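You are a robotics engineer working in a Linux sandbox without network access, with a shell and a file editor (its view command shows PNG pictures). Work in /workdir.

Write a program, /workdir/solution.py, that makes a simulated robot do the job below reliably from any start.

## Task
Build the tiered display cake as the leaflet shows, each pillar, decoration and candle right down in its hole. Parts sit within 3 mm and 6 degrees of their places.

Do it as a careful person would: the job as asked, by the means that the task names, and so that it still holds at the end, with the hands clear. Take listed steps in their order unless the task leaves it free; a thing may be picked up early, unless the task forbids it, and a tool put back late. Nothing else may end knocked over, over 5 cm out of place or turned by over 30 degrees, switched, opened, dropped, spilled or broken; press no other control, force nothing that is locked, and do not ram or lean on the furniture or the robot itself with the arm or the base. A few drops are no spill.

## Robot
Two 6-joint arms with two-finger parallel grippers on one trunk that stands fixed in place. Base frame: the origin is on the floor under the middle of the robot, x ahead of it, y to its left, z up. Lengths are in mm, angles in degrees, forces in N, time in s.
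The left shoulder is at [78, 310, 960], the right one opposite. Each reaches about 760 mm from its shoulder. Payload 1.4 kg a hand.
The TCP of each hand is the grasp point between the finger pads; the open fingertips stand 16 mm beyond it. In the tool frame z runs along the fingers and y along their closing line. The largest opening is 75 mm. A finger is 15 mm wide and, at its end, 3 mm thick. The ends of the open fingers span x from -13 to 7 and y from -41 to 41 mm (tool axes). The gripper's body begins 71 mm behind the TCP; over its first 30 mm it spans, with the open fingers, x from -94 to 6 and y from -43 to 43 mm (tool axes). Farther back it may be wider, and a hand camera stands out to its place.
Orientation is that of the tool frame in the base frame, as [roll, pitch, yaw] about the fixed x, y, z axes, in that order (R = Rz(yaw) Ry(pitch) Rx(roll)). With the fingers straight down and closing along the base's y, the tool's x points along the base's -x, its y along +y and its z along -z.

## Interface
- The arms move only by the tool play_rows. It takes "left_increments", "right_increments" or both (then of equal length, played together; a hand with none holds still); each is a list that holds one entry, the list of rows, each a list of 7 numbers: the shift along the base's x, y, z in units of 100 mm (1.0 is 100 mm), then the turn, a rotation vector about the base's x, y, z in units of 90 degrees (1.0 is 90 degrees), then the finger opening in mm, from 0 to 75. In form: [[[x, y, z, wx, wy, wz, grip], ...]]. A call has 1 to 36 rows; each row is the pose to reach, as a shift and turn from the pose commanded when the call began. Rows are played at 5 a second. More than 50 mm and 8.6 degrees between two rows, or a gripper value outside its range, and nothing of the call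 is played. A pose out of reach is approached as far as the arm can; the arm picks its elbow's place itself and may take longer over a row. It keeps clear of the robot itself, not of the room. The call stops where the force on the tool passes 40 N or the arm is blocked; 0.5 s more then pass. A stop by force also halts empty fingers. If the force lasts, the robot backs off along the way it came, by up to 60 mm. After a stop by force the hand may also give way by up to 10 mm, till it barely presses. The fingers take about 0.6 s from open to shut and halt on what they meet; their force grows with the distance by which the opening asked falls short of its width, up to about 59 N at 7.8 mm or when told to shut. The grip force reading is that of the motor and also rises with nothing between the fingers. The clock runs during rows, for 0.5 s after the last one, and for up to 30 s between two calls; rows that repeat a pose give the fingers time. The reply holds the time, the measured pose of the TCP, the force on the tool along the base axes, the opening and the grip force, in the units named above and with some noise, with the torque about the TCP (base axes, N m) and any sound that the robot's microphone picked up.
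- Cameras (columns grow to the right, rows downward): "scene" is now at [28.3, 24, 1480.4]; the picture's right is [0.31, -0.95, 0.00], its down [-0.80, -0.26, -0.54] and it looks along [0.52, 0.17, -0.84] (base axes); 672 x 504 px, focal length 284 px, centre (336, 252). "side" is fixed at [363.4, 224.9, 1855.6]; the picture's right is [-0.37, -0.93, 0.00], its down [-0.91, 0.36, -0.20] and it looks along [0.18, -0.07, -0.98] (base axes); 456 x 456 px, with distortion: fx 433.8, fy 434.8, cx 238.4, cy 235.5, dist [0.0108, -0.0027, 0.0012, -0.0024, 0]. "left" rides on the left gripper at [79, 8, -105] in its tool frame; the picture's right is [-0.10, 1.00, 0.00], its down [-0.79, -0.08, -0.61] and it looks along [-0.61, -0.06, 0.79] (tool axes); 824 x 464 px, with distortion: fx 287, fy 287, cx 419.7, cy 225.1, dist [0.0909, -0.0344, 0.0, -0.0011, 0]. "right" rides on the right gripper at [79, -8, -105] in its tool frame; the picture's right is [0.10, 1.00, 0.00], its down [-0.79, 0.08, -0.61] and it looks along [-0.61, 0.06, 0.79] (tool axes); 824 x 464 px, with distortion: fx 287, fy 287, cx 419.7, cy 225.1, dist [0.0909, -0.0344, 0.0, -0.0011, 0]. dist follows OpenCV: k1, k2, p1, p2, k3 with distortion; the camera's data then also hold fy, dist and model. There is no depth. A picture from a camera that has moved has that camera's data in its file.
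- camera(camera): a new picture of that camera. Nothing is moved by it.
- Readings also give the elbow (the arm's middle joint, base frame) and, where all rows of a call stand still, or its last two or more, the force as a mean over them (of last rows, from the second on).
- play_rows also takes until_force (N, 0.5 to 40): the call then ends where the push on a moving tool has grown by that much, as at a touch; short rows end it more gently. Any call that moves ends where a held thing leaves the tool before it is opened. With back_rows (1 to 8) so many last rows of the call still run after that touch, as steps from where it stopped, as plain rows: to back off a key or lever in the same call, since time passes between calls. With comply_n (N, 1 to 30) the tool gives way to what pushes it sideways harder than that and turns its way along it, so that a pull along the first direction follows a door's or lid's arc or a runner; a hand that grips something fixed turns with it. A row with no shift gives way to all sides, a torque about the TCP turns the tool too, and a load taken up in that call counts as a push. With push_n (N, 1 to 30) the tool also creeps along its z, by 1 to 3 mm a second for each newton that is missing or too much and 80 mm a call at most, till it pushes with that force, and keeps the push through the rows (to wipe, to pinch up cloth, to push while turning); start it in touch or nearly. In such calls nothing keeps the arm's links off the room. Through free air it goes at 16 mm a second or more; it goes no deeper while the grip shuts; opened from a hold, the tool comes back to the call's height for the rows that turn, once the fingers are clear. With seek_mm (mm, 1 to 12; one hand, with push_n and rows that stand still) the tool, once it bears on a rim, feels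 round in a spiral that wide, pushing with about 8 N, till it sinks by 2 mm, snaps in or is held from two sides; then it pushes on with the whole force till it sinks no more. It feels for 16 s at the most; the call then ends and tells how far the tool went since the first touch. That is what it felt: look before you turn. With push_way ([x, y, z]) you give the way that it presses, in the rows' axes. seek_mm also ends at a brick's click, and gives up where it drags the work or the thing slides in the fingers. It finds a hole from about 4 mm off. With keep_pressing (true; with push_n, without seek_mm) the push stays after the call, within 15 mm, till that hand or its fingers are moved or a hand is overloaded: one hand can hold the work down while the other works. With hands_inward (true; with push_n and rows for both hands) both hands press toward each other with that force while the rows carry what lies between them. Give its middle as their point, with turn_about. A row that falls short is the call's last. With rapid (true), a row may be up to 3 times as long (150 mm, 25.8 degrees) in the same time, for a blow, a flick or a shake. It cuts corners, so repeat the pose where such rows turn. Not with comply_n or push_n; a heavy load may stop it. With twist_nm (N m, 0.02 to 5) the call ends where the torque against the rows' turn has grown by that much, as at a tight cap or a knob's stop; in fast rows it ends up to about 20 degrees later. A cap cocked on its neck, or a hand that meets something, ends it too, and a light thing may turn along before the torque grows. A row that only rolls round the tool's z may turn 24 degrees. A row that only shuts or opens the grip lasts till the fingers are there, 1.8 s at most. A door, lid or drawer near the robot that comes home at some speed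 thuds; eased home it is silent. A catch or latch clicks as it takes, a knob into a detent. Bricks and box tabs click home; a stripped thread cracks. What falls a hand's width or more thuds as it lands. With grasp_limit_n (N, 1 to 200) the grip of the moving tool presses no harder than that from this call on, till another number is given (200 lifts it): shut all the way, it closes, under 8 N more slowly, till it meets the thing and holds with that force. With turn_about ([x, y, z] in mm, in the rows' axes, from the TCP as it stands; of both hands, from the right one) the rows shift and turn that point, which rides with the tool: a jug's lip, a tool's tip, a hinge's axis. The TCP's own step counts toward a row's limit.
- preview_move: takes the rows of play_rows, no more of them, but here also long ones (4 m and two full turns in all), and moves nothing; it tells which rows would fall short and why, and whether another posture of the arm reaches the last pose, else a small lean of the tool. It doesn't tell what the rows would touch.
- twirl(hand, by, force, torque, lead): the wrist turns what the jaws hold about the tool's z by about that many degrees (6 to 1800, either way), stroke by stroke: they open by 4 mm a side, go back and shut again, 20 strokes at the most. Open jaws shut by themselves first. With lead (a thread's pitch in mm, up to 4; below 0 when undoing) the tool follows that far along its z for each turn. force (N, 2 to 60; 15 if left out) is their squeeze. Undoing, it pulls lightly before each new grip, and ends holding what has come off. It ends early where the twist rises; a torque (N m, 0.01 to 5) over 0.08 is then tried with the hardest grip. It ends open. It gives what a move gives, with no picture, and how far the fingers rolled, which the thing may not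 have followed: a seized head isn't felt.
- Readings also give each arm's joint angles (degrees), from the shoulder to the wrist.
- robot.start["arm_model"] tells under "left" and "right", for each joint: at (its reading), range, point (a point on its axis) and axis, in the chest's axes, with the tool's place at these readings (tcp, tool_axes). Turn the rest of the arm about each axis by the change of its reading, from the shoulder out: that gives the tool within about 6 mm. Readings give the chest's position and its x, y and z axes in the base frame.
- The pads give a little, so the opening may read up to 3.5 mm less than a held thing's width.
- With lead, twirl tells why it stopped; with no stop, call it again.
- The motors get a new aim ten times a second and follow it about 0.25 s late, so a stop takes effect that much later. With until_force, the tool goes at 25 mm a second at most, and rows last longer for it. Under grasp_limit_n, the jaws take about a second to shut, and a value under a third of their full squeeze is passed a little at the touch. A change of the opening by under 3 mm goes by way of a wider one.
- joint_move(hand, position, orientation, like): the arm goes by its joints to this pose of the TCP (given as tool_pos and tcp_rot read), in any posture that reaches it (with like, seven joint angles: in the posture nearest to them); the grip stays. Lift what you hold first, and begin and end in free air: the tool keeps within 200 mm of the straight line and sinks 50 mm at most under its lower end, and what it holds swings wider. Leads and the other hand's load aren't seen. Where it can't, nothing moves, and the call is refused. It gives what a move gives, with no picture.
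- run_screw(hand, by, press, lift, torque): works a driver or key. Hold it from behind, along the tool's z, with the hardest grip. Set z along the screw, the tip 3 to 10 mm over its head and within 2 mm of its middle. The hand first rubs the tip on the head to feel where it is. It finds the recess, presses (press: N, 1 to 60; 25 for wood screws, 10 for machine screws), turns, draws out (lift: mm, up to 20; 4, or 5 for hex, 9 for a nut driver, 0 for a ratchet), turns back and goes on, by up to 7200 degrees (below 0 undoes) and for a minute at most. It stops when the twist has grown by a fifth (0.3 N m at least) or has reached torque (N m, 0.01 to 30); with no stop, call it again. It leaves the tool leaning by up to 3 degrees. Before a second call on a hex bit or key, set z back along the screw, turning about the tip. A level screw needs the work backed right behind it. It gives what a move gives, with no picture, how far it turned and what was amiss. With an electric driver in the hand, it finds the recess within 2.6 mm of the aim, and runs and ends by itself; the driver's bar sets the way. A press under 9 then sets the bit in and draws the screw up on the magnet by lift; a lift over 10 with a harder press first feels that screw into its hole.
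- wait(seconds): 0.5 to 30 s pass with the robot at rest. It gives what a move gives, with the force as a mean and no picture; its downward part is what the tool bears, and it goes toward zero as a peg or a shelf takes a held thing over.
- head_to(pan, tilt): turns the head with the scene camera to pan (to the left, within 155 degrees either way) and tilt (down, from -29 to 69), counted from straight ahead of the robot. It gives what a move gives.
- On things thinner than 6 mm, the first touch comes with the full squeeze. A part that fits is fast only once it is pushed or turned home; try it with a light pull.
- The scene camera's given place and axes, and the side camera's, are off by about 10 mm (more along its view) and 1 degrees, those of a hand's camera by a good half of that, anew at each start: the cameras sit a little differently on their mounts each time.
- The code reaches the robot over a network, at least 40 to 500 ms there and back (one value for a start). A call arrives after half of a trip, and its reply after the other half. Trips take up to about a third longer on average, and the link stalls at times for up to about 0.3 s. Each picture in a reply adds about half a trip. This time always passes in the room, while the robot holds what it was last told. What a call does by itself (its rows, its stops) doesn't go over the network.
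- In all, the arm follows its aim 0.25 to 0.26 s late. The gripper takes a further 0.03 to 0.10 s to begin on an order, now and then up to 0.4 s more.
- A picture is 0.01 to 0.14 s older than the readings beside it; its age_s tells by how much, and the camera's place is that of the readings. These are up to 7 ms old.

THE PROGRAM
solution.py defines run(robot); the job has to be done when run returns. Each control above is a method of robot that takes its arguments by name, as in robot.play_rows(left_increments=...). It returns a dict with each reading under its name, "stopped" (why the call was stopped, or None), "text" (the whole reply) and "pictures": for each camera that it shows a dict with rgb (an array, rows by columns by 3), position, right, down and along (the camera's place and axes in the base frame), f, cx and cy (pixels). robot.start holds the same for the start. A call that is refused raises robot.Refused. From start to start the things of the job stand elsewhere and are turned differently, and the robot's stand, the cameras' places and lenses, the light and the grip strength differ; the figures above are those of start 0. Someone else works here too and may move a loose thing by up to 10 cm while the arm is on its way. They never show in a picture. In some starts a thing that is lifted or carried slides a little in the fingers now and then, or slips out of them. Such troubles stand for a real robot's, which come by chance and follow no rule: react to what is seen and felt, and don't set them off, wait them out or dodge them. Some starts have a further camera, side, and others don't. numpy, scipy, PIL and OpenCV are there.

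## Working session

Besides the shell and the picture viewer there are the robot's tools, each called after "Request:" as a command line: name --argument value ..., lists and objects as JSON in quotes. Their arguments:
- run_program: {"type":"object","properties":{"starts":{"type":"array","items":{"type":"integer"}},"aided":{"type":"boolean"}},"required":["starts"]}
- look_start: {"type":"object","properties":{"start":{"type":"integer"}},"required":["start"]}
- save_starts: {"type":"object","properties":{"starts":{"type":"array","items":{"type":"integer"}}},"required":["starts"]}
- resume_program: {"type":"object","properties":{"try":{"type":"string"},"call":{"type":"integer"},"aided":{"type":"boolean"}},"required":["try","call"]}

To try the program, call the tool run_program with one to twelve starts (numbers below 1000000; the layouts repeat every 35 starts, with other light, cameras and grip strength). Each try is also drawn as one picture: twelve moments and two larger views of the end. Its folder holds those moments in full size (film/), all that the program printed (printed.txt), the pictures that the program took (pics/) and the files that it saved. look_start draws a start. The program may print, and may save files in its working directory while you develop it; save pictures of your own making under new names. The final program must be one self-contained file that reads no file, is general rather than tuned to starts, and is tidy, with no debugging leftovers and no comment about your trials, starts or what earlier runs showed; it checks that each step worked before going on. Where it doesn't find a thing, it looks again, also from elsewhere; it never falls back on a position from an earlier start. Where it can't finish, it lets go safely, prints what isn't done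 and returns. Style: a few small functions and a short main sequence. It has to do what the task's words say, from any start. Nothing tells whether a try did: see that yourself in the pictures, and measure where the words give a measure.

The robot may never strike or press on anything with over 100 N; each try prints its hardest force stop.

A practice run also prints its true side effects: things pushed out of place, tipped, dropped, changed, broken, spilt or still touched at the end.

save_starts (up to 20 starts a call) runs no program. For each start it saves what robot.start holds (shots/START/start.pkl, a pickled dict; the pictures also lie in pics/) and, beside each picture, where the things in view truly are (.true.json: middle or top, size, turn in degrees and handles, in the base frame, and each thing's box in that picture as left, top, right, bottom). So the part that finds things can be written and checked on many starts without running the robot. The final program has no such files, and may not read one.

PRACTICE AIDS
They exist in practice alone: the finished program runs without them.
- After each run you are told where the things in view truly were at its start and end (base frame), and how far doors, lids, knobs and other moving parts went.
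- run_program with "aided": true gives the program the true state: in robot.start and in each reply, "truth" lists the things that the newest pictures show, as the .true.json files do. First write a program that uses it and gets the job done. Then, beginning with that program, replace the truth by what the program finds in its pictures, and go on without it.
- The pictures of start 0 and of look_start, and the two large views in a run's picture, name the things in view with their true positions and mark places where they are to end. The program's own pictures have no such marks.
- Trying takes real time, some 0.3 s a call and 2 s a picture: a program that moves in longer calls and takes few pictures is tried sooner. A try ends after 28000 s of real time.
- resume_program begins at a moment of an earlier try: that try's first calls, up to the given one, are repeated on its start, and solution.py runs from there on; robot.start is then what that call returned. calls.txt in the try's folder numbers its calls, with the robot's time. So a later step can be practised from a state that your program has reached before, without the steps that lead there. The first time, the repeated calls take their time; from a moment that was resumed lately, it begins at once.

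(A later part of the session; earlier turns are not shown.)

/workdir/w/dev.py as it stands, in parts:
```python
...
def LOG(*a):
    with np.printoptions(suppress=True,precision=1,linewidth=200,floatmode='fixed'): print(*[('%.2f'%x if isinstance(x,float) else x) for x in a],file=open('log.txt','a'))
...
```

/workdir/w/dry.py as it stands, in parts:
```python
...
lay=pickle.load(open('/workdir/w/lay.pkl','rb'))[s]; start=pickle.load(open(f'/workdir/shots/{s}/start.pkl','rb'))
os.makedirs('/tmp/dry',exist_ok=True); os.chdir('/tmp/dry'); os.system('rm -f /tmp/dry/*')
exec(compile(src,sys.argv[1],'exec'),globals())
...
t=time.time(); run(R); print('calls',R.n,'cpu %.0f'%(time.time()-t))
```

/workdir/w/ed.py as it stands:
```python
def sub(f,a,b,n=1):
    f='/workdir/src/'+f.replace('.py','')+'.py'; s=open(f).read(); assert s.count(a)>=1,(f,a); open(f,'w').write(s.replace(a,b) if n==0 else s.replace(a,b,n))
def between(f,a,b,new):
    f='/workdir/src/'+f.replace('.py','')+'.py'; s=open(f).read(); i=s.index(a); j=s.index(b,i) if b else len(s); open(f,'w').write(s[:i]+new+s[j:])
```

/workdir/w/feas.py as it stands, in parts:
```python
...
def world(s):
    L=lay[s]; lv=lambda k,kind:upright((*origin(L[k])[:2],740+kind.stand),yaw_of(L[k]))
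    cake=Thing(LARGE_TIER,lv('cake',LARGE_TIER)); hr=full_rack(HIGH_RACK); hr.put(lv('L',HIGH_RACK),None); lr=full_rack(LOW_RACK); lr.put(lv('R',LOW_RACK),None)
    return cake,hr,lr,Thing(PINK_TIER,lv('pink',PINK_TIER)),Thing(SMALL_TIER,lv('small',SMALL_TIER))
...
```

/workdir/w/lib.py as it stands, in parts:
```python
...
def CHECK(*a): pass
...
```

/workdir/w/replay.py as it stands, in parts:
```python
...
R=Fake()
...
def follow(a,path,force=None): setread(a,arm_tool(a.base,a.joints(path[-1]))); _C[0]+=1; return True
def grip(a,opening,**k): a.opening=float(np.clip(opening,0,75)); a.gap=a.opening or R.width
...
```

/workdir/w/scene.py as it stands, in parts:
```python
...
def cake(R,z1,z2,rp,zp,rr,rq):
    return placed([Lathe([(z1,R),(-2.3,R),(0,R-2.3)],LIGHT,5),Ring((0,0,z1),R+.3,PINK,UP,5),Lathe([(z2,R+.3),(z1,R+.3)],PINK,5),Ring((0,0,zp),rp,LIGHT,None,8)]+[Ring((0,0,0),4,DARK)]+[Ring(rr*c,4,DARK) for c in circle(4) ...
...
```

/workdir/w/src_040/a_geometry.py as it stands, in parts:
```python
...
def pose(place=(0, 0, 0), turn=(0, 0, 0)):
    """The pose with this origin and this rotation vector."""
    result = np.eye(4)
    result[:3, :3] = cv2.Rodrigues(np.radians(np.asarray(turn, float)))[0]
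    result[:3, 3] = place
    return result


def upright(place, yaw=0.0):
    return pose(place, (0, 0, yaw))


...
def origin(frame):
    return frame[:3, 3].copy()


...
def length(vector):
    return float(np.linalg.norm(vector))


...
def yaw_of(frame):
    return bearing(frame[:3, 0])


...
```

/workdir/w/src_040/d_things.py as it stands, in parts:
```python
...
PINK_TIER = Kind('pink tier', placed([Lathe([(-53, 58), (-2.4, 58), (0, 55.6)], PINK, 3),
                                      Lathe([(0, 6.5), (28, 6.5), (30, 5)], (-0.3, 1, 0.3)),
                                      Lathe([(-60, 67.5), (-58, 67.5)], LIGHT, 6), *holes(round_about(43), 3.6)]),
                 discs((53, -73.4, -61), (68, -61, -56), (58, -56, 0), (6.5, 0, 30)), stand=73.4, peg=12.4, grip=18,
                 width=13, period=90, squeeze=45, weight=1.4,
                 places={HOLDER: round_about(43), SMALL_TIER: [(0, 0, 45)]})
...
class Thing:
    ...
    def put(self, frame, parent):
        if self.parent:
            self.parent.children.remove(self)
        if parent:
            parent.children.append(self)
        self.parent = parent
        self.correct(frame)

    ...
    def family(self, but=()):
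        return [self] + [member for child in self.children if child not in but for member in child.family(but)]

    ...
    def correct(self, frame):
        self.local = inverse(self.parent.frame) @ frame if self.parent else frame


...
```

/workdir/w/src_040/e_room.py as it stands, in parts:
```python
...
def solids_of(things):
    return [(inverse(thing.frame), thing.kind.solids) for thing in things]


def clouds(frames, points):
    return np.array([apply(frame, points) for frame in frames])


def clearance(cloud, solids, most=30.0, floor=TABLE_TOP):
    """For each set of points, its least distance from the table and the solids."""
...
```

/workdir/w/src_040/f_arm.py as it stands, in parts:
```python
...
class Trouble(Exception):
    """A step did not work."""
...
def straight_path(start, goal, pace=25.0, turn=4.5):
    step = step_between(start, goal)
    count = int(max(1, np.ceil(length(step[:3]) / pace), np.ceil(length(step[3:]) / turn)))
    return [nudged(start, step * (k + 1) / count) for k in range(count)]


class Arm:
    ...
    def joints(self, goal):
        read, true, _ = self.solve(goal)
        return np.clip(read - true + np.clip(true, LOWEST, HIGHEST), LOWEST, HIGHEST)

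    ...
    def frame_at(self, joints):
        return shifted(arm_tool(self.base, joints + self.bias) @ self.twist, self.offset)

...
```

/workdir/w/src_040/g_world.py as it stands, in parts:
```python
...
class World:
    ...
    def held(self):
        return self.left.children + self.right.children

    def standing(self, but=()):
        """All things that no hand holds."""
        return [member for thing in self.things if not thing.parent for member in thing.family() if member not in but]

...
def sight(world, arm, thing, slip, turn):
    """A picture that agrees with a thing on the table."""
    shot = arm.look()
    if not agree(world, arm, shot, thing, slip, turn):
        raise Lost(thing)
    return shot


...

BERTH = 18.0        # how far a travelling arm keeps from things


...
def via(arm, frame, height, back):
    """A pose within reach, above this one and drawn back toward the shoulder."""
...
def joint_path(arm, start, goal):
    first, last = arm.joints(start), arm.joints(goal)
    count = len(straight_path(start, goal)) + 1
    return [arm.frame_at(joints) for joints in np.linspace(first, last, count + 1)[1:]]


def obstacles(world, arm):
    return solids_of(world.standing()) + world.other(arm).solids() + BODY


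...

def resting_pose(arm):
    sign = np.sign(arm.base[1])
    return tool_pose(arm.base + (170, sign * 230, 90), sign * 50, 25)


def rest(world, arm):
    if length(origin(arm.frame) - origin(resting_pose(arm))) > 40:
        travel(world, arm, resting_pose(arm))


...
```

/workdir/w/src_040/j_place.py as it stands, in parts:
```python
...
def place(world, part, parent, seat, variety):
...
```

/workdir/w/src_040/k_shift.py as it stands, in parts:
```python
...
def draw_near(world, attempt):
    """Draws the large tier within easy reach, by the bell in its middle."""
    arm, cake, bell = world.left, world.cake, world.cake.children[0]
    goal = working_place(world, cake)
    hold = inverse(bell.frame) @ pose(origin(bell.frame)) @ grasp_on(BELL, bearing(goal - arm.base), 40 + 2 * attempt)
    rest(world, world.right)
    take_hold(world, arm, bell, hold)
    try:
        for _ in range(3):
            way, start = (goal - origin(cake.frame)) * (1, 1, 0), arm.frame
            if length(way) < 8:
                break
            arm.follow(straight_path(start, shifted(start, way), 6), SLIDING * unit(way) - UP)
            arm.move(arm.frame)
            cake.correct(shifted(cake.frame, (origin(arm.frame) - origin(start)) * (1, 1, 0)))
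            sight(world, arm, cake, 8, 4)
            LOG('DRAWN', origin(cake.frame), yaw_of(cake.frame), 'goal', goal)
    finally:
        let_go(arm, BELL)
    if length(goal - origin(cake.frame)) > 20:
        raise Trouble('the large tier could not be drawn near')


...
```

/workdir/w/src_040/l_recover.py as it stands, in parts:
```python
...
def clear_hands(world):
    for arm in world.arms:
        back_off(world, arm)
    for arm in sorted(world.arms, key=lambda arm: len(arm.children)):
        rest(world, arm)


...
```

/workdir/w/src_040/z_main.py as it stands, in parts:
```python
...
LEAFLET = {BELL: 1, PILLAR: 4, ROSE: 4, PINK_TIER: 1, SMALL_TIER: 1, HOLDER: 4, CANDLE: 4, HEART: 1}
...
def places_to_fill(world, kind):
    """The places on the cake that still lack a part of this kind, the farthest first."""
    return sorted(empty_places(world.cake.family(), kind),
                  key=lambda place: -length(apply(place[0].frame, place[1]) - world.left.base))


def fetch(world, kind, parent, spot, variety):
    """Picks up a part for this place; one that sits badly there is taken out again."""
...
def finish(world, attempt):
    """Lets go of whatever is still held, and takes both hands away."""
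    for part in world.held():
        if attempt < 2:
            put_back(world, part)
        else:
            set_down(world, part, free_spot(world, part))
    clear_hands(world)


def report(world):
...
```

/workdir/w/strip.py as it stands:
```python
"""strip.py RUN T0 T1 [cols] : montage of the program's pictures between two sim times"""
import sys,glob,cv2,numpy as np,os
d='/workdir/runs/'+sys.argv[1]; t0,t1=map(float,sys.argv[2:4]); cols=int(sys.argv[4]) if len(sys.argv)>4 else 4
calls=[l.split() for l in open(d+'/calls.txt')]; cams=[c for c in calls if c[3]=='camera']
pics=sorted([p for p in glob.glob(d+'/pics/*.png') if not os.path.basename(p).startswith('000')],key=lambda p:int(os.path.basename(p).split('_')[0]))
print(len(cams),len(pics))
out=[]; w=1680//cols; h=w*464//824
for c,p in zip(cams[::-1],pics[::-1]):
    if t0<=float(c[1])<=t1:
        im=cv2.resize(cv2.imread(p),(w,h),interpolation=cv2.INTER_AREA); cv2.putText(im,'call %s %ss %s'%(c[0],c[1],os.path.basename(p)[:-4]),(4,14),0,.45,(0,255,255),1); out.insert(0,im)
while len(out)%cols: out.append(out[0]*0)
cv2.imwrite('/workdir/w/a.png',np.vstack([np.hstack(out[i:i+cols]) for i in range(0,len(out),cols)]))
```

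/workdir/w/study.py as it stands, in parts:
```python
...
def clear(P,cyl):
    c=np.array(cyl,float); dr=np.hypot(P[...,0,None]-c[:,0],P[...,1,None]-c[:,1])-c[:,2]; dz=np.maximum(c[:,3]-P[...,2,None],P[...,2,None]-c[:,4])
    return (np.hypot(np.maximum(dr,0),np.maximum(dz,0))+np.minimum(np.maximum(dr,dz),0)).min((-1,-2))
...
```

```bash
cd /workdir/w; cat > x_clear.py <<'EOF'
_travel=travel; REC=[]
def travel(world,arm,goal):
    f=arm.follow; start=arm.frame; got=[]
    arm.follow=lambda path,*a: (got.append(path),f(path,*a))[1]
    solids=solids_of(world.standing()); t0=time.process_time()
    try: _travel(world,arm,goal)
    finally: del arm.follow
    t1=time.process_time()
    P=[start]+got[0]; dense=[q for a,b in zip(P,P[1:]) for q in straight_path(a,b,4,1.5)]
    c=clearance(arm.clouds(dense),solids,40); side=np.array([min(length((origin(q)-origin(e))[:2]) for e in (start,goal)) for q in dense])
    print('%s held=%s start %.1f end %.1f least %.1f sideways %.1f rows %d cpu %.1f'%(arm.side,[t.kind.name for t in arm.children],clearance(arm.clouds([start]),solids,40)[0],c[-1],c.min(),c[side>6].min() if (side>6).any() else 40,len(got[0]),t1-t0),len(world.cake.family()),file=open('/tmp/clear_%d.txt'%s,'a'))
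EOF
sed -i "s#os.makedirs('/tmp/dry',exist_ok=True); os.chdir('/tmp/dry'); os.system('rm -f /tmp/dry/\*')#D='/tmp/dry%d'%s; os.makedirs(D,exist_ok=True); os.chdir(D); os.system('rm -f %s/* /tmp/clear_%d.txt'%(D,s))#" dry.py; grep -n "/tmp/dry" dry.py
cat ../src/[a-y]_*.py dev.py ../src/z_main.py > /tmp/dev.py; export OMP_NUM_THREADS=1 OPENBLAS_NUM_THREADS=1; python3 dry.py /tmp/dev.py 31 x_clear.py & python3 dry.py /tmp/dev.py 7 x_clear.py; wait; for s in 31 7; do echo $s; wc -l < /tmp/clear_$s.txt; awk '{for(i=1;i<=NF;i++) if($i=="sideways" && $(i+1)<17) print}' /tmp/clear_$s.txt; done
```

```text
5:D='/tmp/dry%d'%s; os.makedirs(D,exist_ok=True); os.chdir(D); os.system('rm -f %s/* /tmp/clear_%d.txt'%(D,s))
Mishap: the large tier could not be drawn near
Mishap: the cake is not back where it stood
Mishap: the cake is not back where it stood
Mishap: the cake is not back where it stood
Not done: the cake is not back where it stood
calls 468 cpu 170
Mishap: the large tier could not be drawn near
calls 427 cpu 173
31
130
left held=[] start 10.9 end 40.0 least 10.6 sideways 10.7 rows 20 cpu 0.0 3
left held=[] start 10.9 end 40.0 least 10.6 sideways 10.8 rows 16 cpu 0.0 4
left held=[] start 10.9 end 40.0 least 10.6 sideways 10.8 rows 20 cpu 0.0 5
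left held=['pillar'] start 15.1 end 25.0 least 15.1 sideways 16.3 rows 18 cpu 0.0 5
left held=[] start 10.9 end 40.0 least 9.8 sideways 9.8 rows 19 cpu 0.0 6
left held=['rose'] start 15.1 end 25.0 least 15.1 sideways 16.1 rows 20 cpu 0.0 6
left held=[] start 17.2 end 40.0 least 15.8 sideways 15.8 rows 16 cpu 0.0 7
left held=['rose'] start 15.1 end 23.7 least 15.1 sideways 15.1 rows 17 cpu 0.1 9
left held=[] start 5.6 end 40.0 least 4.2 sideways 4.3 rows 21 cpu 0.0 11
right held=[] start 12.9 end 40.0 least 12.7 sideways 13.0 rows 32 cpu 0.1 12
left held=['candle holder'] start 14.6 end 7.5 least 7.5 sideways 8.2 rows 17 cpu 0.2 12
left held=[] start 9.5 end 40.0 least 8.5 sideways 8.5 rows 23 cpu 0.0 13
right held=['candle holder'] start 14.6 end 6.4 least 6.4 sideways 9.1 rows 20 cpu 0.1 13
right held=[] start 9.0 end 40.0 least 9.0 sideways 13.9 rows 34 cpu 0.1 14
left held=['candle holder'] start 15.0 end 6.0 least 6.0 sideways 12.9 rows 29 cpu 0.6 14
left held=[] start 6.9 end 40.0 least 6.9 sideways 12.4 rows 25 cpu 0.2 15
left held=['candle holder'] start 15.1 end 6.1 least 6.1 sideways 12.4 rows 24 cpu 0.1 15
left held=[] start 9.1 end 40.0 least 8.2 sideways 8.2 rows 15 cpu 0.0 16
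left held=['candle'] start 15.1 end 11.1 least 11.1 sideways 14.0 rows 17 cpu 0.0 16
left held=[] start 10.9 end 40.0 least 10.5 sideways 10.6 rows 23 cpu 0.0 17
right held=['candle'] start 15.0 end 11.1 least 11.1 sideways 11.9 rows 19 cpu 0.0 17
right held=[] start 11.1 end 40.0 least 10.3 sideways 10.3 rows 25 cpu 0.1 18
right held=['candle'] start 15.1 end 11.0 least 11.0 sideways 14.5 rows 30 cpu 0.5 18
right held=[] start 11.8 end 40.0 least 11.3 sideways 11.4 rows 29 cpu 0.2 19
right held=['candle'] start 15.1 end 11.1 least 11.1 sideways 15.3 rows 24 cpu 0.1 19
right held=[] start 11.5 end 40.0 least 11.1 sideways 11.3 rows 32 cpu 0.0 20
7
118
left held=[] start 10.9 end 40.0 least 10.7 sideways 11.0 rows 24 cpu 0.0 3
left held=[] start 10.9 end 40.0 least 10.8 sideways 11.1 rows 22 cpu 0.1 4
left held=[] start 10.9 end 40.0 least 10.8 sideways 11.2 rows 20 cpu 0.0 5
left held=['pillar'] start 15.1 end 25.0 least 15.1 sideways 16.3 rows 19 cpu 0.0 5
left held=[] start 10.9 end 40.0 least 9.9 sideways 9.9 rows 18 cpu 0.0 6
left held=[] start 17.3 end 40.0 least 15.7 sideways 15.7 rows 16 cpu 0.0 7
left held=['rose'] start 15.1 end 23.7 least 15.1 sideways 15.1 rows 16 cpu 0.1 9
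left held=[] start 3.7 end 40.0 least 2.3 sideways 2.5 rows 21 cpu 0.0 11
right held=[] start 13.1 end 40.0 least 13.1 sideways 13.5 rows 33 cpu 0.1 12
left held=['candle holder'] start 14.5 end 6.0 least 6.0 sideways 6.5 rows 17 cpu 0.2 12
left held=[] start 8.1 end 40.0 least 7.3 sideways 7.3 rows 22 cpu 0.1 13
right held=['candle holder'] start 14.5 end 6.0 least 6.0 sideways 10.0 rows 20 cpu 0.1 13
right held=[] start 9.2 end 40.0 least 9.2 sideways 14.3 rows 35 cpu 0.1 14
left held=['candle holder'] start 15.0 end 6.1 least 6.1 sideways 8.3 rows 29 cpu 0.5 14
left held=[] start 6.8 end 40.0 least 8.7 sideways 10.0 rows 27 cpu 0.2 15
left held=['candle holder'] start 15.1 end 6.1 least 6.1 sideways 13.8 rows 20 cpu 0.1 15
left held=[] start 8.5 end 40.0 least 8.5 sideways 8.8 rows 13 cpu 0.0 16
left held=['candle'] start 15.1 end 11.1 least 11.1 sideways 13.5 rows 18 cpu 0.1 16
left held=[] start 10.9 end 40.0 least 10.4 sideways 10.6 rows 22 cpu 0.0 17
right held=[] start 11.5 end 40.0 least 11.0 sideways 11.2 rows 35 cpu 0.0 18
left held=['candle'] start 15.1 end 11.0 least 11.0 sideways 14.3 rows 31 cpu 0.6 18
left held=[] start 11.0 end 20.5 least 14.3 sideways 15.2 rows 10 cpu 0.0 19
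left held=[] start 10.9 end 40.0 least 6.8 sideways 6.8 rows 11 cpu 0.0 20
```

```bash
cd /workdir/w; cat > t.py <<'EOF'
from ed import *
sub('g_world','''BERTH = 18.0        # how far a travelling arm keeps from things
''','''BERTH, WIDE_BERTH = 18.0, 25.0      # how far an arm keeps from things on its way up or down, and across
''')
between('g_world','def travel(','def resting_pose(','''def way_over(arm, goal, height, back):
    """A path up, across and down, with a halt at each corner."""
    start = arm.frame
    first, second = via(arm, start, height, back), via(arm, goal, height, back)
    path = [*straight_path(start, first), first, *joint_path(arm, first, second), second, *straight_path(second, goal)]
    return [arm.frame_at(arm.joints(frame)) for frame in path]


def spare_room(arm, path, solids):
    """How much more room a path has than it needs; it may be tight only straight above its ends."""
    frames = [arm.frame]
    for frame in path:
        frames += straight_path(frames[-1], frame, 13, 3)
    room, places = clearance(arm.clouds(frames), solids), np.array(frames)[:, :3, 3]
    away = places[:, None] - places[[0, -1]]
    needed = room[[0, -1]] - 3 + np.linalg.norm(away, axis=2) / 12
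    wanted = needed + np.linalg.norm(away[..., :2], axis=2)
    return min((room - needed.min(1).clip(max=BERTH)).min(), (room - wanted.min(1).clip(max=WIDE_BERTH)).min() / 3)


def travel(world, arm, goal):
    """Takes the hand to a pose on the lowest way that is clear."""
    solids, low, ways = obstacles(world, arm), min(arm.frame[2, 3], goal[2, 3]), []
    for rise, back in sorted(product(range(0, 390, 30), (0, 60, 130)), key=sum):
        path = way_over(arm, goal, low + rise, back)
        spare = spare_room(arm, path, solids)
        ways.append((spare - (rise + back) / 200, spare, path))
        if spare >= 0:
            break
    else:
        _, spare, path = max(ways, key=lambda way: way[0])
    LOG('  travel', arm.side, origin(goal), 'tried', len(ways), 'top', max(f[2, 3] for f in path), 'spare %.1f' % spare, clearance(arm.clouds([arm.frame, goal]), solids), len(path))
    if spare < -8 or clearance(arm.clouds([goal]), solids)[0] < -2 or not arm.follow(path):
        raise Trouble(f'the {arm.side} hand found no free way')


''')
sub('k_shift','''    rest(world, world.right)
    world.left.grip(75)
''','''    clear_hands(world)
    world.left.grip(75)
''')
EOF
python3 t.py; cat ../src/[a-y]_*.py dev.py ../src/z_main.py > /tmp/dev.py; export OMP_NUM_THREADS=1 OPENBLAS_NUM_THREADS=1; python3 dry.py /tmp/dev.py 31 x_clear.py & python3 dry.py /tmp/dev.py 7 x_clear.py; wait; for s in 31 7; do echo $s; wc -l < /tmp/clear_$s.txt; awk '{for(i=1;i<=NF;i++) if($i=="sideways" && $(i+1)<22) print}' /tmp/clear_$s.txt; grep "spare -" /tmp/dry$s/log.txt; done
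```

```text
Mishap: the large tier could not be drawn near
calls 436 cpu 169
Mishap: the large tier could not be drawn near
Mishap: the cake is not back where it stood
Mishap: the cake is not back where it stood
Mishap: the cake is not back where it stood
Not done: the cake is not back where it stood
calls 488 cpu 181
31
131
left held=['candle holder'] start 14.6 end 7.5 least 6.7 sideways 8.6 rows 37 cpu 1.6 12
right held=['candle holder'] start 14.6 end 6.4 least 6.4 sideways 13.2 rows 27 cpu 0.4 13
left held=['candle holder'] start 15.0 end 6.0 least 6.0 sideways 14.2 rows 37 cpu 1.2 14
left held=[] start 6.9 end 40.0 least 6.6 sideways 21.8 rows 29 cpu 0.5 15
left held=['candle holder'] start 15.1 end 6.1 least 6.1 sideways 13.6 rows 27 cpu 0.3 15
left held=['candle'] start 15.1 end 11.1 least 11.1 sideways 14.2 rows 20 cpu 1.4 16
right held=['candle'] start 15.0 end 11.1 least 11.1 sideways 17.1 rows 29 cpu 0.6 17
right held=['candle'] start 15.1 end 11.0 least 9.4 sideways 18.0 rows 33 cpu 1.6 18
right held=['candle'] start 15.1 end 11.1 least 11.1 sideways 17.4 rows 35 cpu 0.9 19
  travel left [ 512.5  142.8 1006.4] tried 39 top 1209.79 spare -1.3 [14.6  7.5] 37
  travel left [ 507.4  143.0 1038.7] tried 39 top 1038.70 spare -1.2 [15.1 11.1] 20
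  travel right [ 467.1  183.5 1036.6] tried 39 top 1122.49 spare -0.8 [15.1 11.0] 33
7
119
right held=['candle holder'] start 14.5 end 6.0 least 6.0 sideways 13.3 rows 25 cpu 0.3 13
left held=['candle holder'] start 15.0 end 6.1 least 6.1 sideways 12.0 rows 39 cpu 1.2 14
left held=[] start 6.8 end 40.0 least 7.5 sideways 15.9 rows 31 cpu 0.8 15
left held=['candle holder'] start 15.1 end 6.1 least 6.1 sideways 12.5 rows 22 cpu 0.2 15
right held=['candle'] start 14.9 end 11.0 least 11.0 sideways 17.8 rows 29 cpu 0.4 17
left held=['candle'] start 15.1 end 11.0 least 11.0 sideways 17.4 rows 37 cpu 1.1 18
left held=['candle'] start 15.1 end 11.1 least 11.1 sideways 17.4 rows 28 cpu 0.8 19
```

```bash
cd /workdir/runs/040_start102; ls pics | grep png | head -24 | tr '\n' ' '; echo; head -40 calls.txt | tr '\n' ';'; echo; grep -v -E "moved|#|try" /tmp/rep/040_start102/log.txt | cut -c1-150
```

```text
000_left.png 000_right.png 000_scene.png 000_side.png 002_left.png 006_right.png 010_scene.png 013_right.png 015_right.png 018_right.png 020_right.png 023_right.png 027_left.png 030_left.png 032_left.png 035_left.png 038_left.png 040_left.png 044_left.png 046_left.png 053_left.png 058_left.png 059_right.png 063_left.png 
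1 4.0 s play_rows;2 4.1 s camera;3 8.3 s play_rows;4 12.3 s play_rows;5 12.4 s camera;6 16.5 s play_rows;7 17.6 s head_to;8 17.7 s camera;9 37.8 s play_rows;10 37.9 s camera;11 41.6 s play_rows;12 41.7 s camera;13 43.0 s wait;14 43.1 s camera;15 46.6 s play_rows;16 46.7 s camera;17 48.9 s play_rows;18 48.9 s camera;19 55.6 s play_rows;20 60.3 s play_rows;21 60.4 s camera;22 63.5 s play_rows;23 63.6 s camera;24 67.1 s play_rows;25 67.2 s camera;26 69.4 s play_rows;27 69.5 s camera;28 75.1 s play_rows;29 75.2 s camera;30 78.5 s play_rows;31 78.6 s camera;32 80.2 s play_rows;33 82.5 s play_rows;34 82.5 s camera;35 84.7 s play_rows;36 84.8 s camera;37 91.6 s play_rows;38 98.2 s play_rows;39 100.8 s play_rows;40 103.0 s play_rows;
PIC 002_left.png
   off plan [ 0.1  0.3 -2.0 -0.2  0.5  0.2]
calib left 0.96 [-2.3  5.6  0.2  0.5 -0.4 -0.2]
PIC 006_right.png
   off plan [ 0.3 -0.3 -6.0  0.3  0.6  0.2]
calib right 0.93 [ 3.9 -7.9 -1.2 -0.2 -0.2 -0.2]
PIC 010_scene.png
find large tier [620.8 150.5 822.1] 6.80 0.95 574
find pink tier [692.7 428.0 811.1] -15.92 0.98 377
find small tier [ 692.2 -108.1  785.1] 0.00 0.89 212
find high rack [532.4 477.3 778.9] -2.09 0.98 1211
find low rack [ 497.7 -155.6  768.7] 12.71 0.92 855
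SURVEY [620.8 150.5   6.8] [692.7 428.0 -15.9] [ 692.2 -108.1    0.0] [532.4 477.3  -2.1] [ 497.7 -155.6   12.7] 239.00
  travel right [ 441.9   24.8 1016.2] rise 0 0 spare 12.0 [30.0 30.0] 27
PIC 013_right.png
   off plan [ 6.3  6.6 -6.9  0.5 -0.8 -0.1]
  sight right large tier [ 4.4 38.2 37.6  5.5 -2.6 -5.3] share 0.94 538
BIAS right [ 5.5 -2.0 -1.0] [-0.0  0.0  0.0] [616.7 170.9 822.0] 1.53
  travel right [421.9  26.2 960.1] rise 0 0 spare 12.0 [30.0 30.0] 12
PIC 015_right.png
   off plan [ 1.9  3.2  5.0  0.7 -0.4  0.1]
  sight right large tier [-7.4  3.4 -0.4  2.5  2.5  0.6] share 0.90 429
BIAS right [ 5.3 -0.0 -6.4] [-0.1 -0.1  0.1  0.0  0.1 -0.1] [615.5 168.0 822.0] 2.16
  travel right [ 408.2    9.7 1032.9] rise 0 0 spare 12.0 [30.0 30.0] 12
PIC 018_right.png
   off plan [  9.4  13.7 -59.8  21.1 -28.3   5.4]
  sight right large tier [-8.8 17.2  6.5  0.2 -0.2  4.8] share 0.86 494
BIAS right [ 5.4  0.0 -6.4] [-0.0 -0.1  0.0  0.1  0.1 -0.2 -0.1  0.0  0.2] [606.2 184.7 822.0] 6.93
  travel right [ 426.4   43.6 1016.2] rise 0 0 spare 12.0 [30.0 30.0] 10
PIC 020_right.png
   off plan [-22.7 -40.1  12.7  -3.9   4.6  -1.4]
  sight right large tier [ 0.3 -5.0  5.4 -0.1  0.1  0.1] share 0.93 533
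BIAS end right [606.7 180.0 822.0] 6.99 [19.6 15.1 -5.8] [-0.0 -0.1  0.0]
  travel right [ 230.0 -530.0 1050.0] rise 0 0 spare 12.0 [30.0 30.0] 26
  travel left [ 430.5  204.8 1014.7] rise 0 0 spare 12.0 [30.0 30.0] 19
PIC 023_right.png
```

```bash
cd /workdir/w; cat > seq.py <<'EOF'
import sys,glob,json,os,numpy as np
d='/workdir/runs/'+sys.argv[1]
cams=[c for c in (l.split() for l in open(d+'/calls.txt')) if c[3]=='camera']
pics=sorted([p for p in glob.glob(d+'/pics/*.json') if not os.path.basename(p).startswith('000')],key=lambda p:int(os.path.basename(p).split('_')[0]))
out='';last=-9;pair=False
for i,(c,p) in enumerate(zip(cams,pics)):
    n=int(c[0]); nxt=i+1<len(cams) and int(cams[i+1][0])==n+1; s=os.path.basename(p).split('_')[1][0]
    if n==last+1: pass
    elif nxt: out+=s.upper(); pair=True
    else:
        if pair: out+='\n%s %ss '%(c[0],c[1])
        pair=False; out+=s
    last=n
print(out)
EOF
python3 seq.py 040_start102; python3 seq.py 040_start91
```

```text
lrsrrrrrlllllllllLLLL
57 134.7s rLL
69 153.6s lllllllLLLLLL
116 260.2s llllLLLLL
148 328.4s llllLLLLLL
187 421.3s llllLLLLL
219 490.3s llllLL
239 537.4s rLLL
254 563.2s llllLLLLL
287 637.6s llllLLLLL
321 707.0s llllLLLLL
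357 790.0s llllllrlrllllLLLLL
422 954.8s rrrrrrRRRRRR
464 1055.2s lllllLLLLLL
504 1153.0s rrrrRRRRRR
544 1261.8s llllLLLLL
577 1341.3s llllLL
599 1406.6s rLLLL
618 1448.5s llllLLLLLL
657 1552.4s llllLLLLLL
693 1635.6s llllLLLLLL
730 1729.0s rrrrRRR
756 1805.8s lRRRRR
778 1845.4s llllLLLLLL
814 1926.8s llllLR
lrsrrrrlllllllllLL
50 135.3s rLLL
63 168.9s rLL
75 190.1s lllllllLLLLL
122 319.8s llllLLLLLL
160 423.4s llllLLLLL
193 507.5s llllLLLLL
226 588.7s llllLLL
250 655.0s rLLL
265 683.1s llllLLLLL
297 772.2s rLL
309 801.4s llllLLLLL
341 873.5s llllLLLLLL
380 971.7s lllllLLLLL
417 1068.0s lrrrrrRRRRRR
460 1192.6s lllllLLLLL
496 1283.0s rrrrRRRRR
531 1370.2s llllLLLLL
563 1457.0s rL
571 1477.8s rrrrRRRRRR
609 1582.7s rrrrRRRRRRR
651 1698.1s rrrrRRRRRRR
696 1832.6s llllLLLLLLLL
741 1961.7s rrrrRRRRRRR
782 2075.6s llllLLLLLL
818 2159.3s llllLR
```

```bash
cd /workdir/w; python3 strip.py 040_start102 789 905 4; cp a.png b.png; python3 strip.py 040_start91 1067 1125 3
```

```text
348 348
352 352
```

View /workdir/w/b.png

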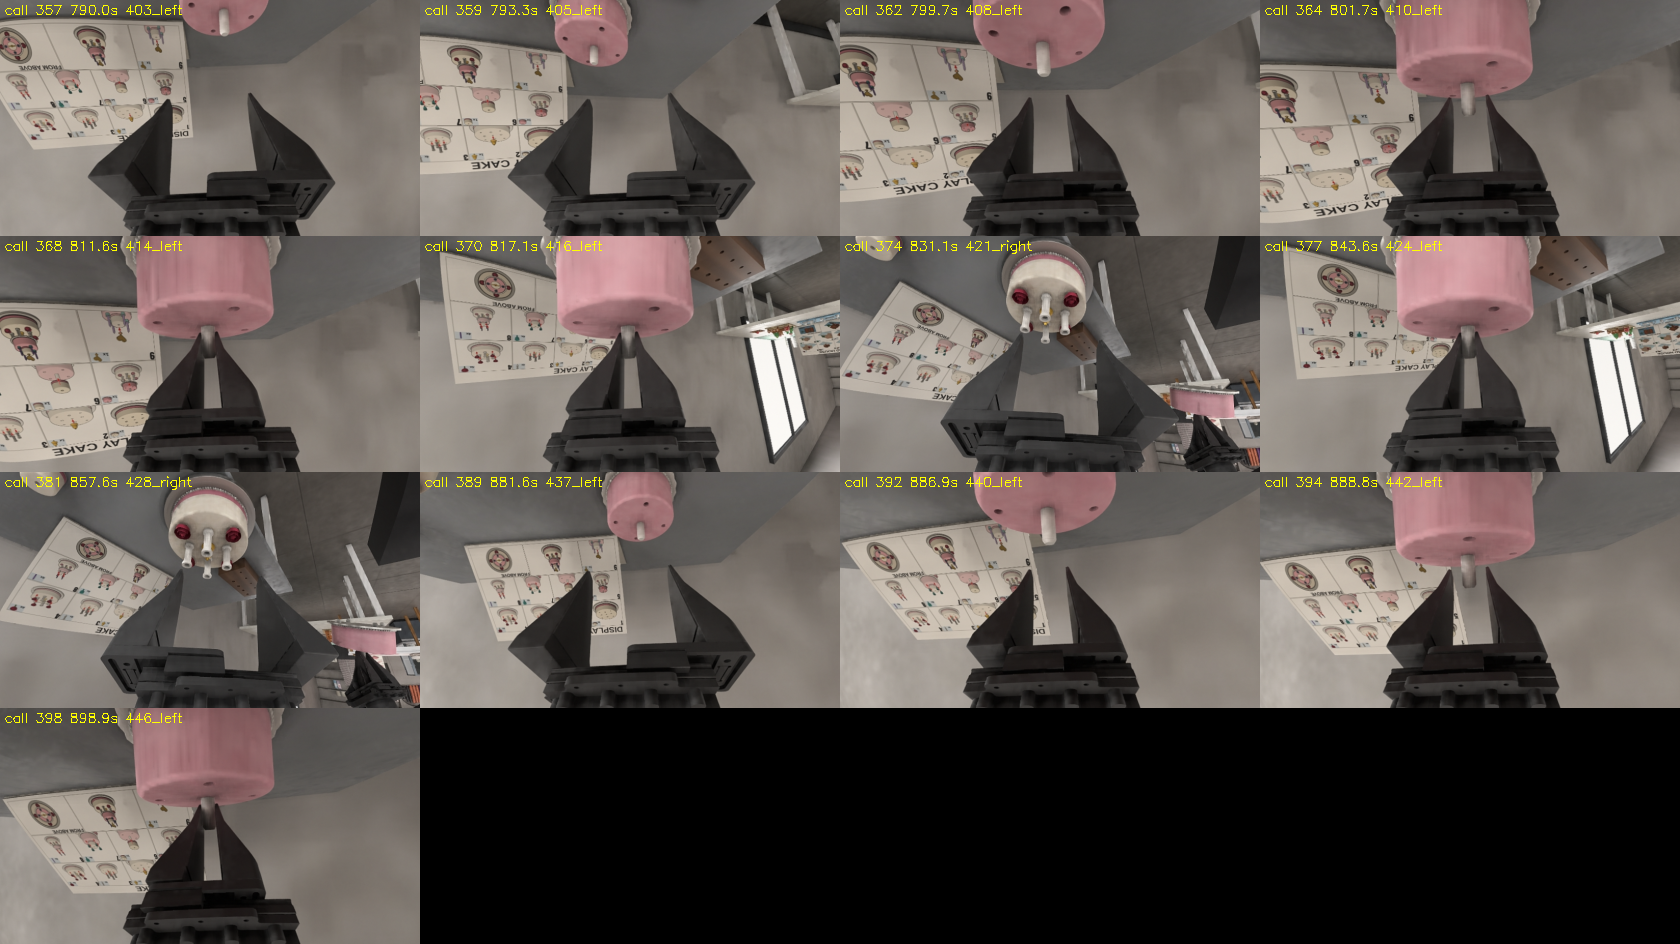

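View /workdir/w/a.png

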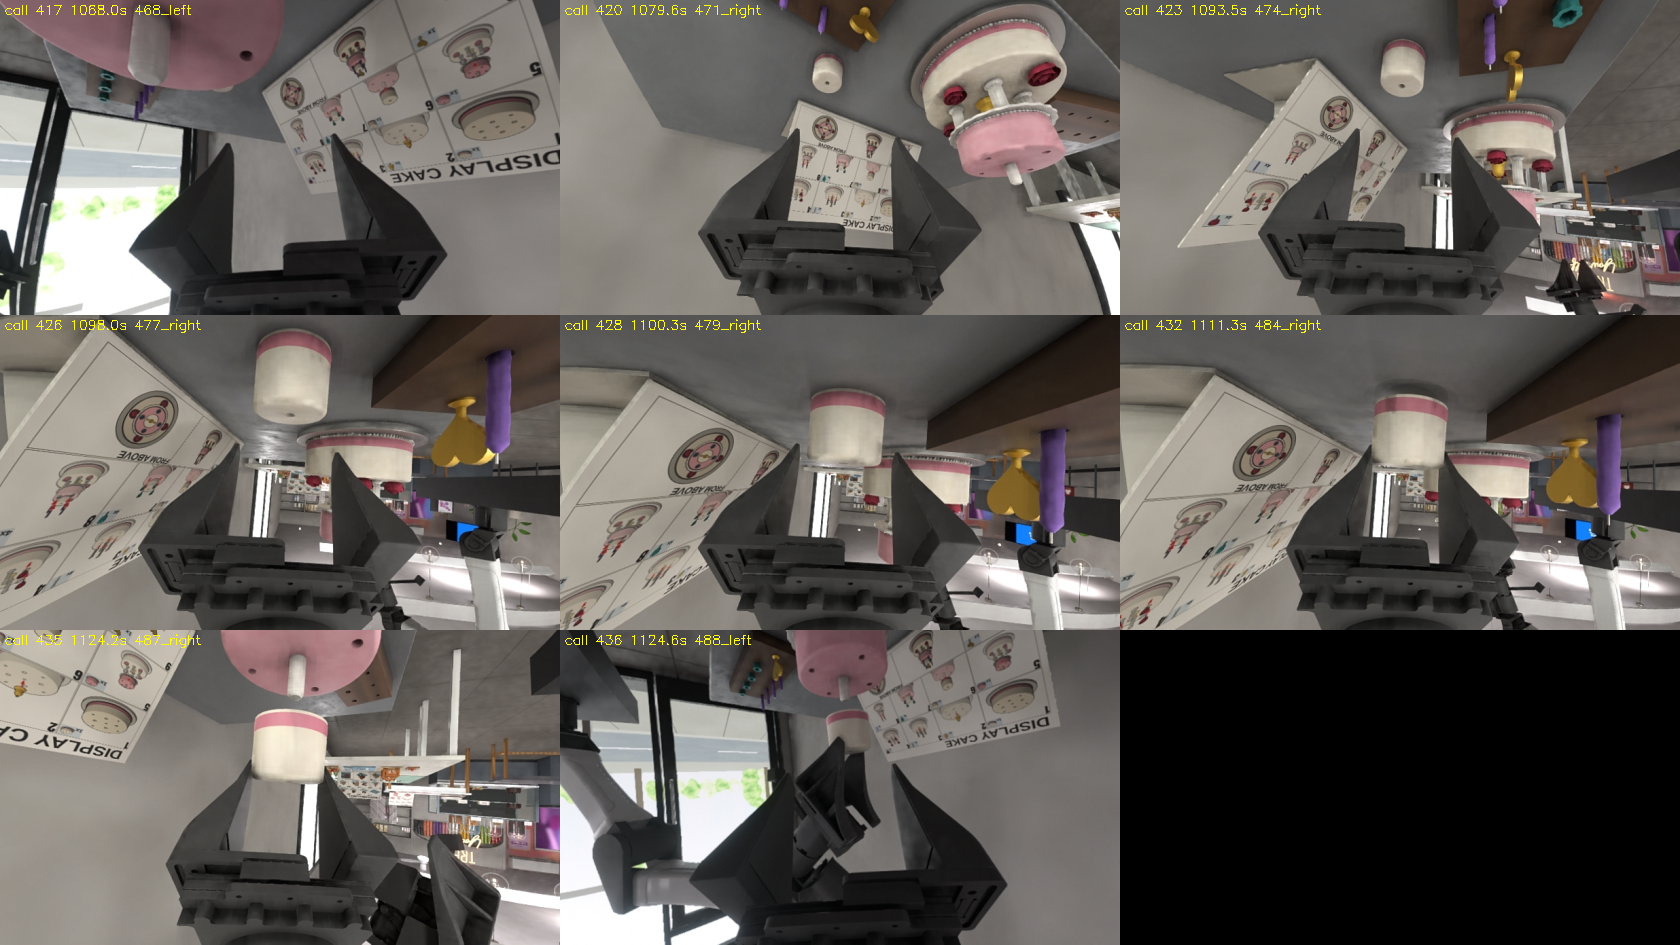

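```bash
cd /workdir/w; cat > r102.py <<'EOF'
pics[:]=[p for p in pics if '/015_' not in p]
def build(world):
    cake=world.cake; cake.correct(upright((*CAKE,822),yaw_of(cake.frame)))
    for kind in LEAFLET:
        if kind is PINK_TIER: break
        for parent,spot in places_to_fill(world,kind):
            part=[t for t in world.standing() if t.kind is kind and t.root is not cake][0]; part.put(parent.frame@pose(spot),parent)
    R.i=[i for i,p in enumerate(pics) if '/421_' in p][0]
    sight(world,world.right,cake,15,10)
    R.i=[i for i,p in enumerate(pics) if '/403_' in p][0]
    for a in world.arms: a.follow([resting_pose(a)])
    for parent,spot in places_to_fill(world,PINK_TIER):
        fetch(world,PINK_TIER,parent,spot,0); CHECK(world,'held')
        place(world,world.held()[0],parent,pose(spot),0)
    sys.exit()
CAKE=(475,190)
EOF
timeout 550 python3 replay.py 040_start102 r102.py 2>&1 | tail -2; sed -n '/CHECK prepared/,$p' /tmp/rep/040_start102/log.txt | grep -v -E "moved|#|try" | cut -c1-170 | head -70; grep BIAS /tmp/rep/040_start102/log.txt; ls /tmp/rep/040_start102 | grep state; cd ../runs; for d in 03[3-8]*; do echo -n "$d: "; awk '/^PLAN/{p=$2} /side view/ && p=="pink"{printf "%s/%s/%s ",$3,$4,$5} END{print ""}' $d/log.txt; done
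```

```text
  File "src", line 1672, in align
Lost: the large tier is not where it was
CHECK prepared call 25 sim 0 real 16 cpu 28
PIC 421_right.png
   off plan [118.6 653.5 -33.4   2.1  -0.9 100.1]
  sight right large tier [ 0.3 14.6  1.7  0.3 -0.0  1.1] share 0.88 1294
PLAN pink tier left [45.0 30.0 30.0 30.0 30.0] [692.7 428.0 813.4]
  overlook 0 31.63 31.63
  travel left [618.6 412.7 945.6] tried 1 top 1050.00 spare 1.7 [30.0 30.0] 22
PIC 403_left.png
   off plan [ 3.4 12.9  1.8  1.2 -5.5 -6.2]
  sight left pink tier [-2.3 30.0 -3.5  0.6 -0.4  0.7] share 0.96 210
PLAN pink tier left [45.0 30.0 30.0 30.0 30.0] [689.5 456.4 813.4]
  overlook 0 32.31 32.31
  travel left [616.1 438.1 945.6] tried 1 top 951.47 spare 1.7 [30.0 30.0] 7
PIC 405_left.png
   off plan [-30.6  51.2   9.6  -1.9   7.3   4.3]
  sight left pink tier [-0.8  2.0 -0.8  0.1 -0.2  0.1] share 0.97 303
  travel left [682.8 456.5 879.6] tried 1 top 956.46 spare 0.6 [30.0 22.7] 11
PIC 408_left.png
   off plan [-0.3 -1.7  2.3  0.2 -0.5  0.3]
  sight left pink tier [ 1.7 -3.9  1.6 -0.1  0.3 -0.1] share 0.95 247
PIC 410_left.png
   off plan [ 0.3  0.5  0.1  0.1 -0.3 -0.2]
  sight left pink tier [-0.2  0.1 -0.4 -0.0 -0.0 -0.0] share 0.83 279
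 grasp miss [ 0.0 -0.0  0.0 -0.0 -0.0 -0.0]
 gripped pink tier 12.30 [0.0 0.0 0.0 0.0 0.0 0.0] 0
 lifted 12.30 [ 0.0 -0.0 -0.0 -0.0  0.0 -0.0] [0 0 0]
PIC 414_left.png
   off plan [-2.8 -0.1 -7.5 -0.2  1.1  0.3]
  in hand 1 [ 0.2  0.0  1.8 -0.1  0.2 -0.2] 0.87
CHECK held call 39 sim 0 real 19 cpu 31
SEATING 0 37.78 30.00 30.00
 side view 17.40 22 0
  travel left [ 470.5  200.0 1000.8] tried 14 top 1024.02 spare 1.0 [ 8.0 25.2] 24
PIC 416_left.png
   off plan [  2.3 -10.1  -3.4   0.3   1.1  -0.3]
  in hand 1 [-0.1 -0.1 -0.0 -0.0  0.1 -0.3] 0.87
  sight left large tier [0.0 0.0 0.0 0.0 0.0 0.0] share 0.00 0
BIAS right [ 5.5 -2.0 -1.0] [-0.0  0.0  0.0] [616.7 170.9 822.0] 1.53
BIAS right [ 5.5 -0.0 -6.3] [ 0.0 -0.1 -0.0 -0.1  0.1  0.1] [617.6 168.6 822.0] 2.22
BIAS right [ 5.4 -0.0 -6.3] [-0.0 -0.0  0.0 -0.1  0.1  0.1  0.1 -0.0 -0.0] [607.1 179.4 822.0] 6.87
BIAS end right [604.8 182.9 822.0] 7.25 [19.8 15.2 -5.3] [ 0.0  0.1 -0.0]
BIAS left [0.4 0.9 0.4] [-0.0 -0.0  0.0] [609.4 171.1 822.0] 7.35
BIAS left [0.3 0.5 1.4] [ 0.0  0.0 -0.0 -0.0 -0.0  0.0] [612.2 173.5 822.0] 7.59
BIAS left [0.3 0.6 1.3] [-0.0  0.1  0.0 -0.0 -0.0  0.0  0.0 -0.1 -0.0] [609.5 172.2 822.0] 6.67
BIAS end left [610.1 169.5 822.0] 6.54 [ 2.1 -1.9  0.4] [ 0.0 -0.0 -0.0]
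state0025.pkl
state0039.pkl
033_start57: 17.40/50/0.22 
033_start58: 17.40/11/0.42 
033_start60: 17.40/44/0.43 
033_start61: 17.40/27/0.35 
033_start62: 17.40/48/0.28 
033_start63: 17.40/47/0.45 
033_start64: 17.40/48/0.24 
033_start65: 17.40/42/0.43 
033_start66: 17.40/55/0.43 
033_start67: 17.40/27/0.23 
033_start68: 17.40/27/0.33 
033_start69: 17.40/36/0.34 
034_start60: 17.40/42/0.43 
034_start61: 17.40/29/0.49 
034_start62: 17.40/53/0.54 
034_start63: 17.40/47/0.42 
034_start64: 17.40/50/0.25 
034_start68: 17.40/28/0.48 
034_start70: 17.40/27/0.39 
034_start71: 17.40/48/0.37 
035_start62: 17.40/52/0.56 
035_start64: 17.40/50/0.29 
035_start70: 17.40/27/0.44 
035_start72: 17.40/33/0.33 
035_start73: 17.40/22/0.34 
035_start74: 17.40/50/0.32 
035_start75: 17.40/38/0.36 
035_start76: 17.40/38/0.43 17.40/38/0.80 
036_start77: 
036_start78: 
036_start79: 
037_start0: 038_start78: 17.40/21/0.27 
038_start80: 17.40/57/0.28 
038_start81: 17.40/23/0.36 
038_start82: 17.40/52/0.28 
038_start83: 17.40/33/0.49 
038_start84: 17.40/56/0.36 
038_start85: 17.40/30/0.37 
038_start86: 17.40/32/0.44 
038_start87: 17.40/30/0.27 
038_start88: 17.40/57/0.31 
038_start89: 17.40/38/0.48 
038_start90: 17.40/39/0.45 awk: fatal: cannot open file `037_start0/log.txt' for reading: No such file or directory
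```

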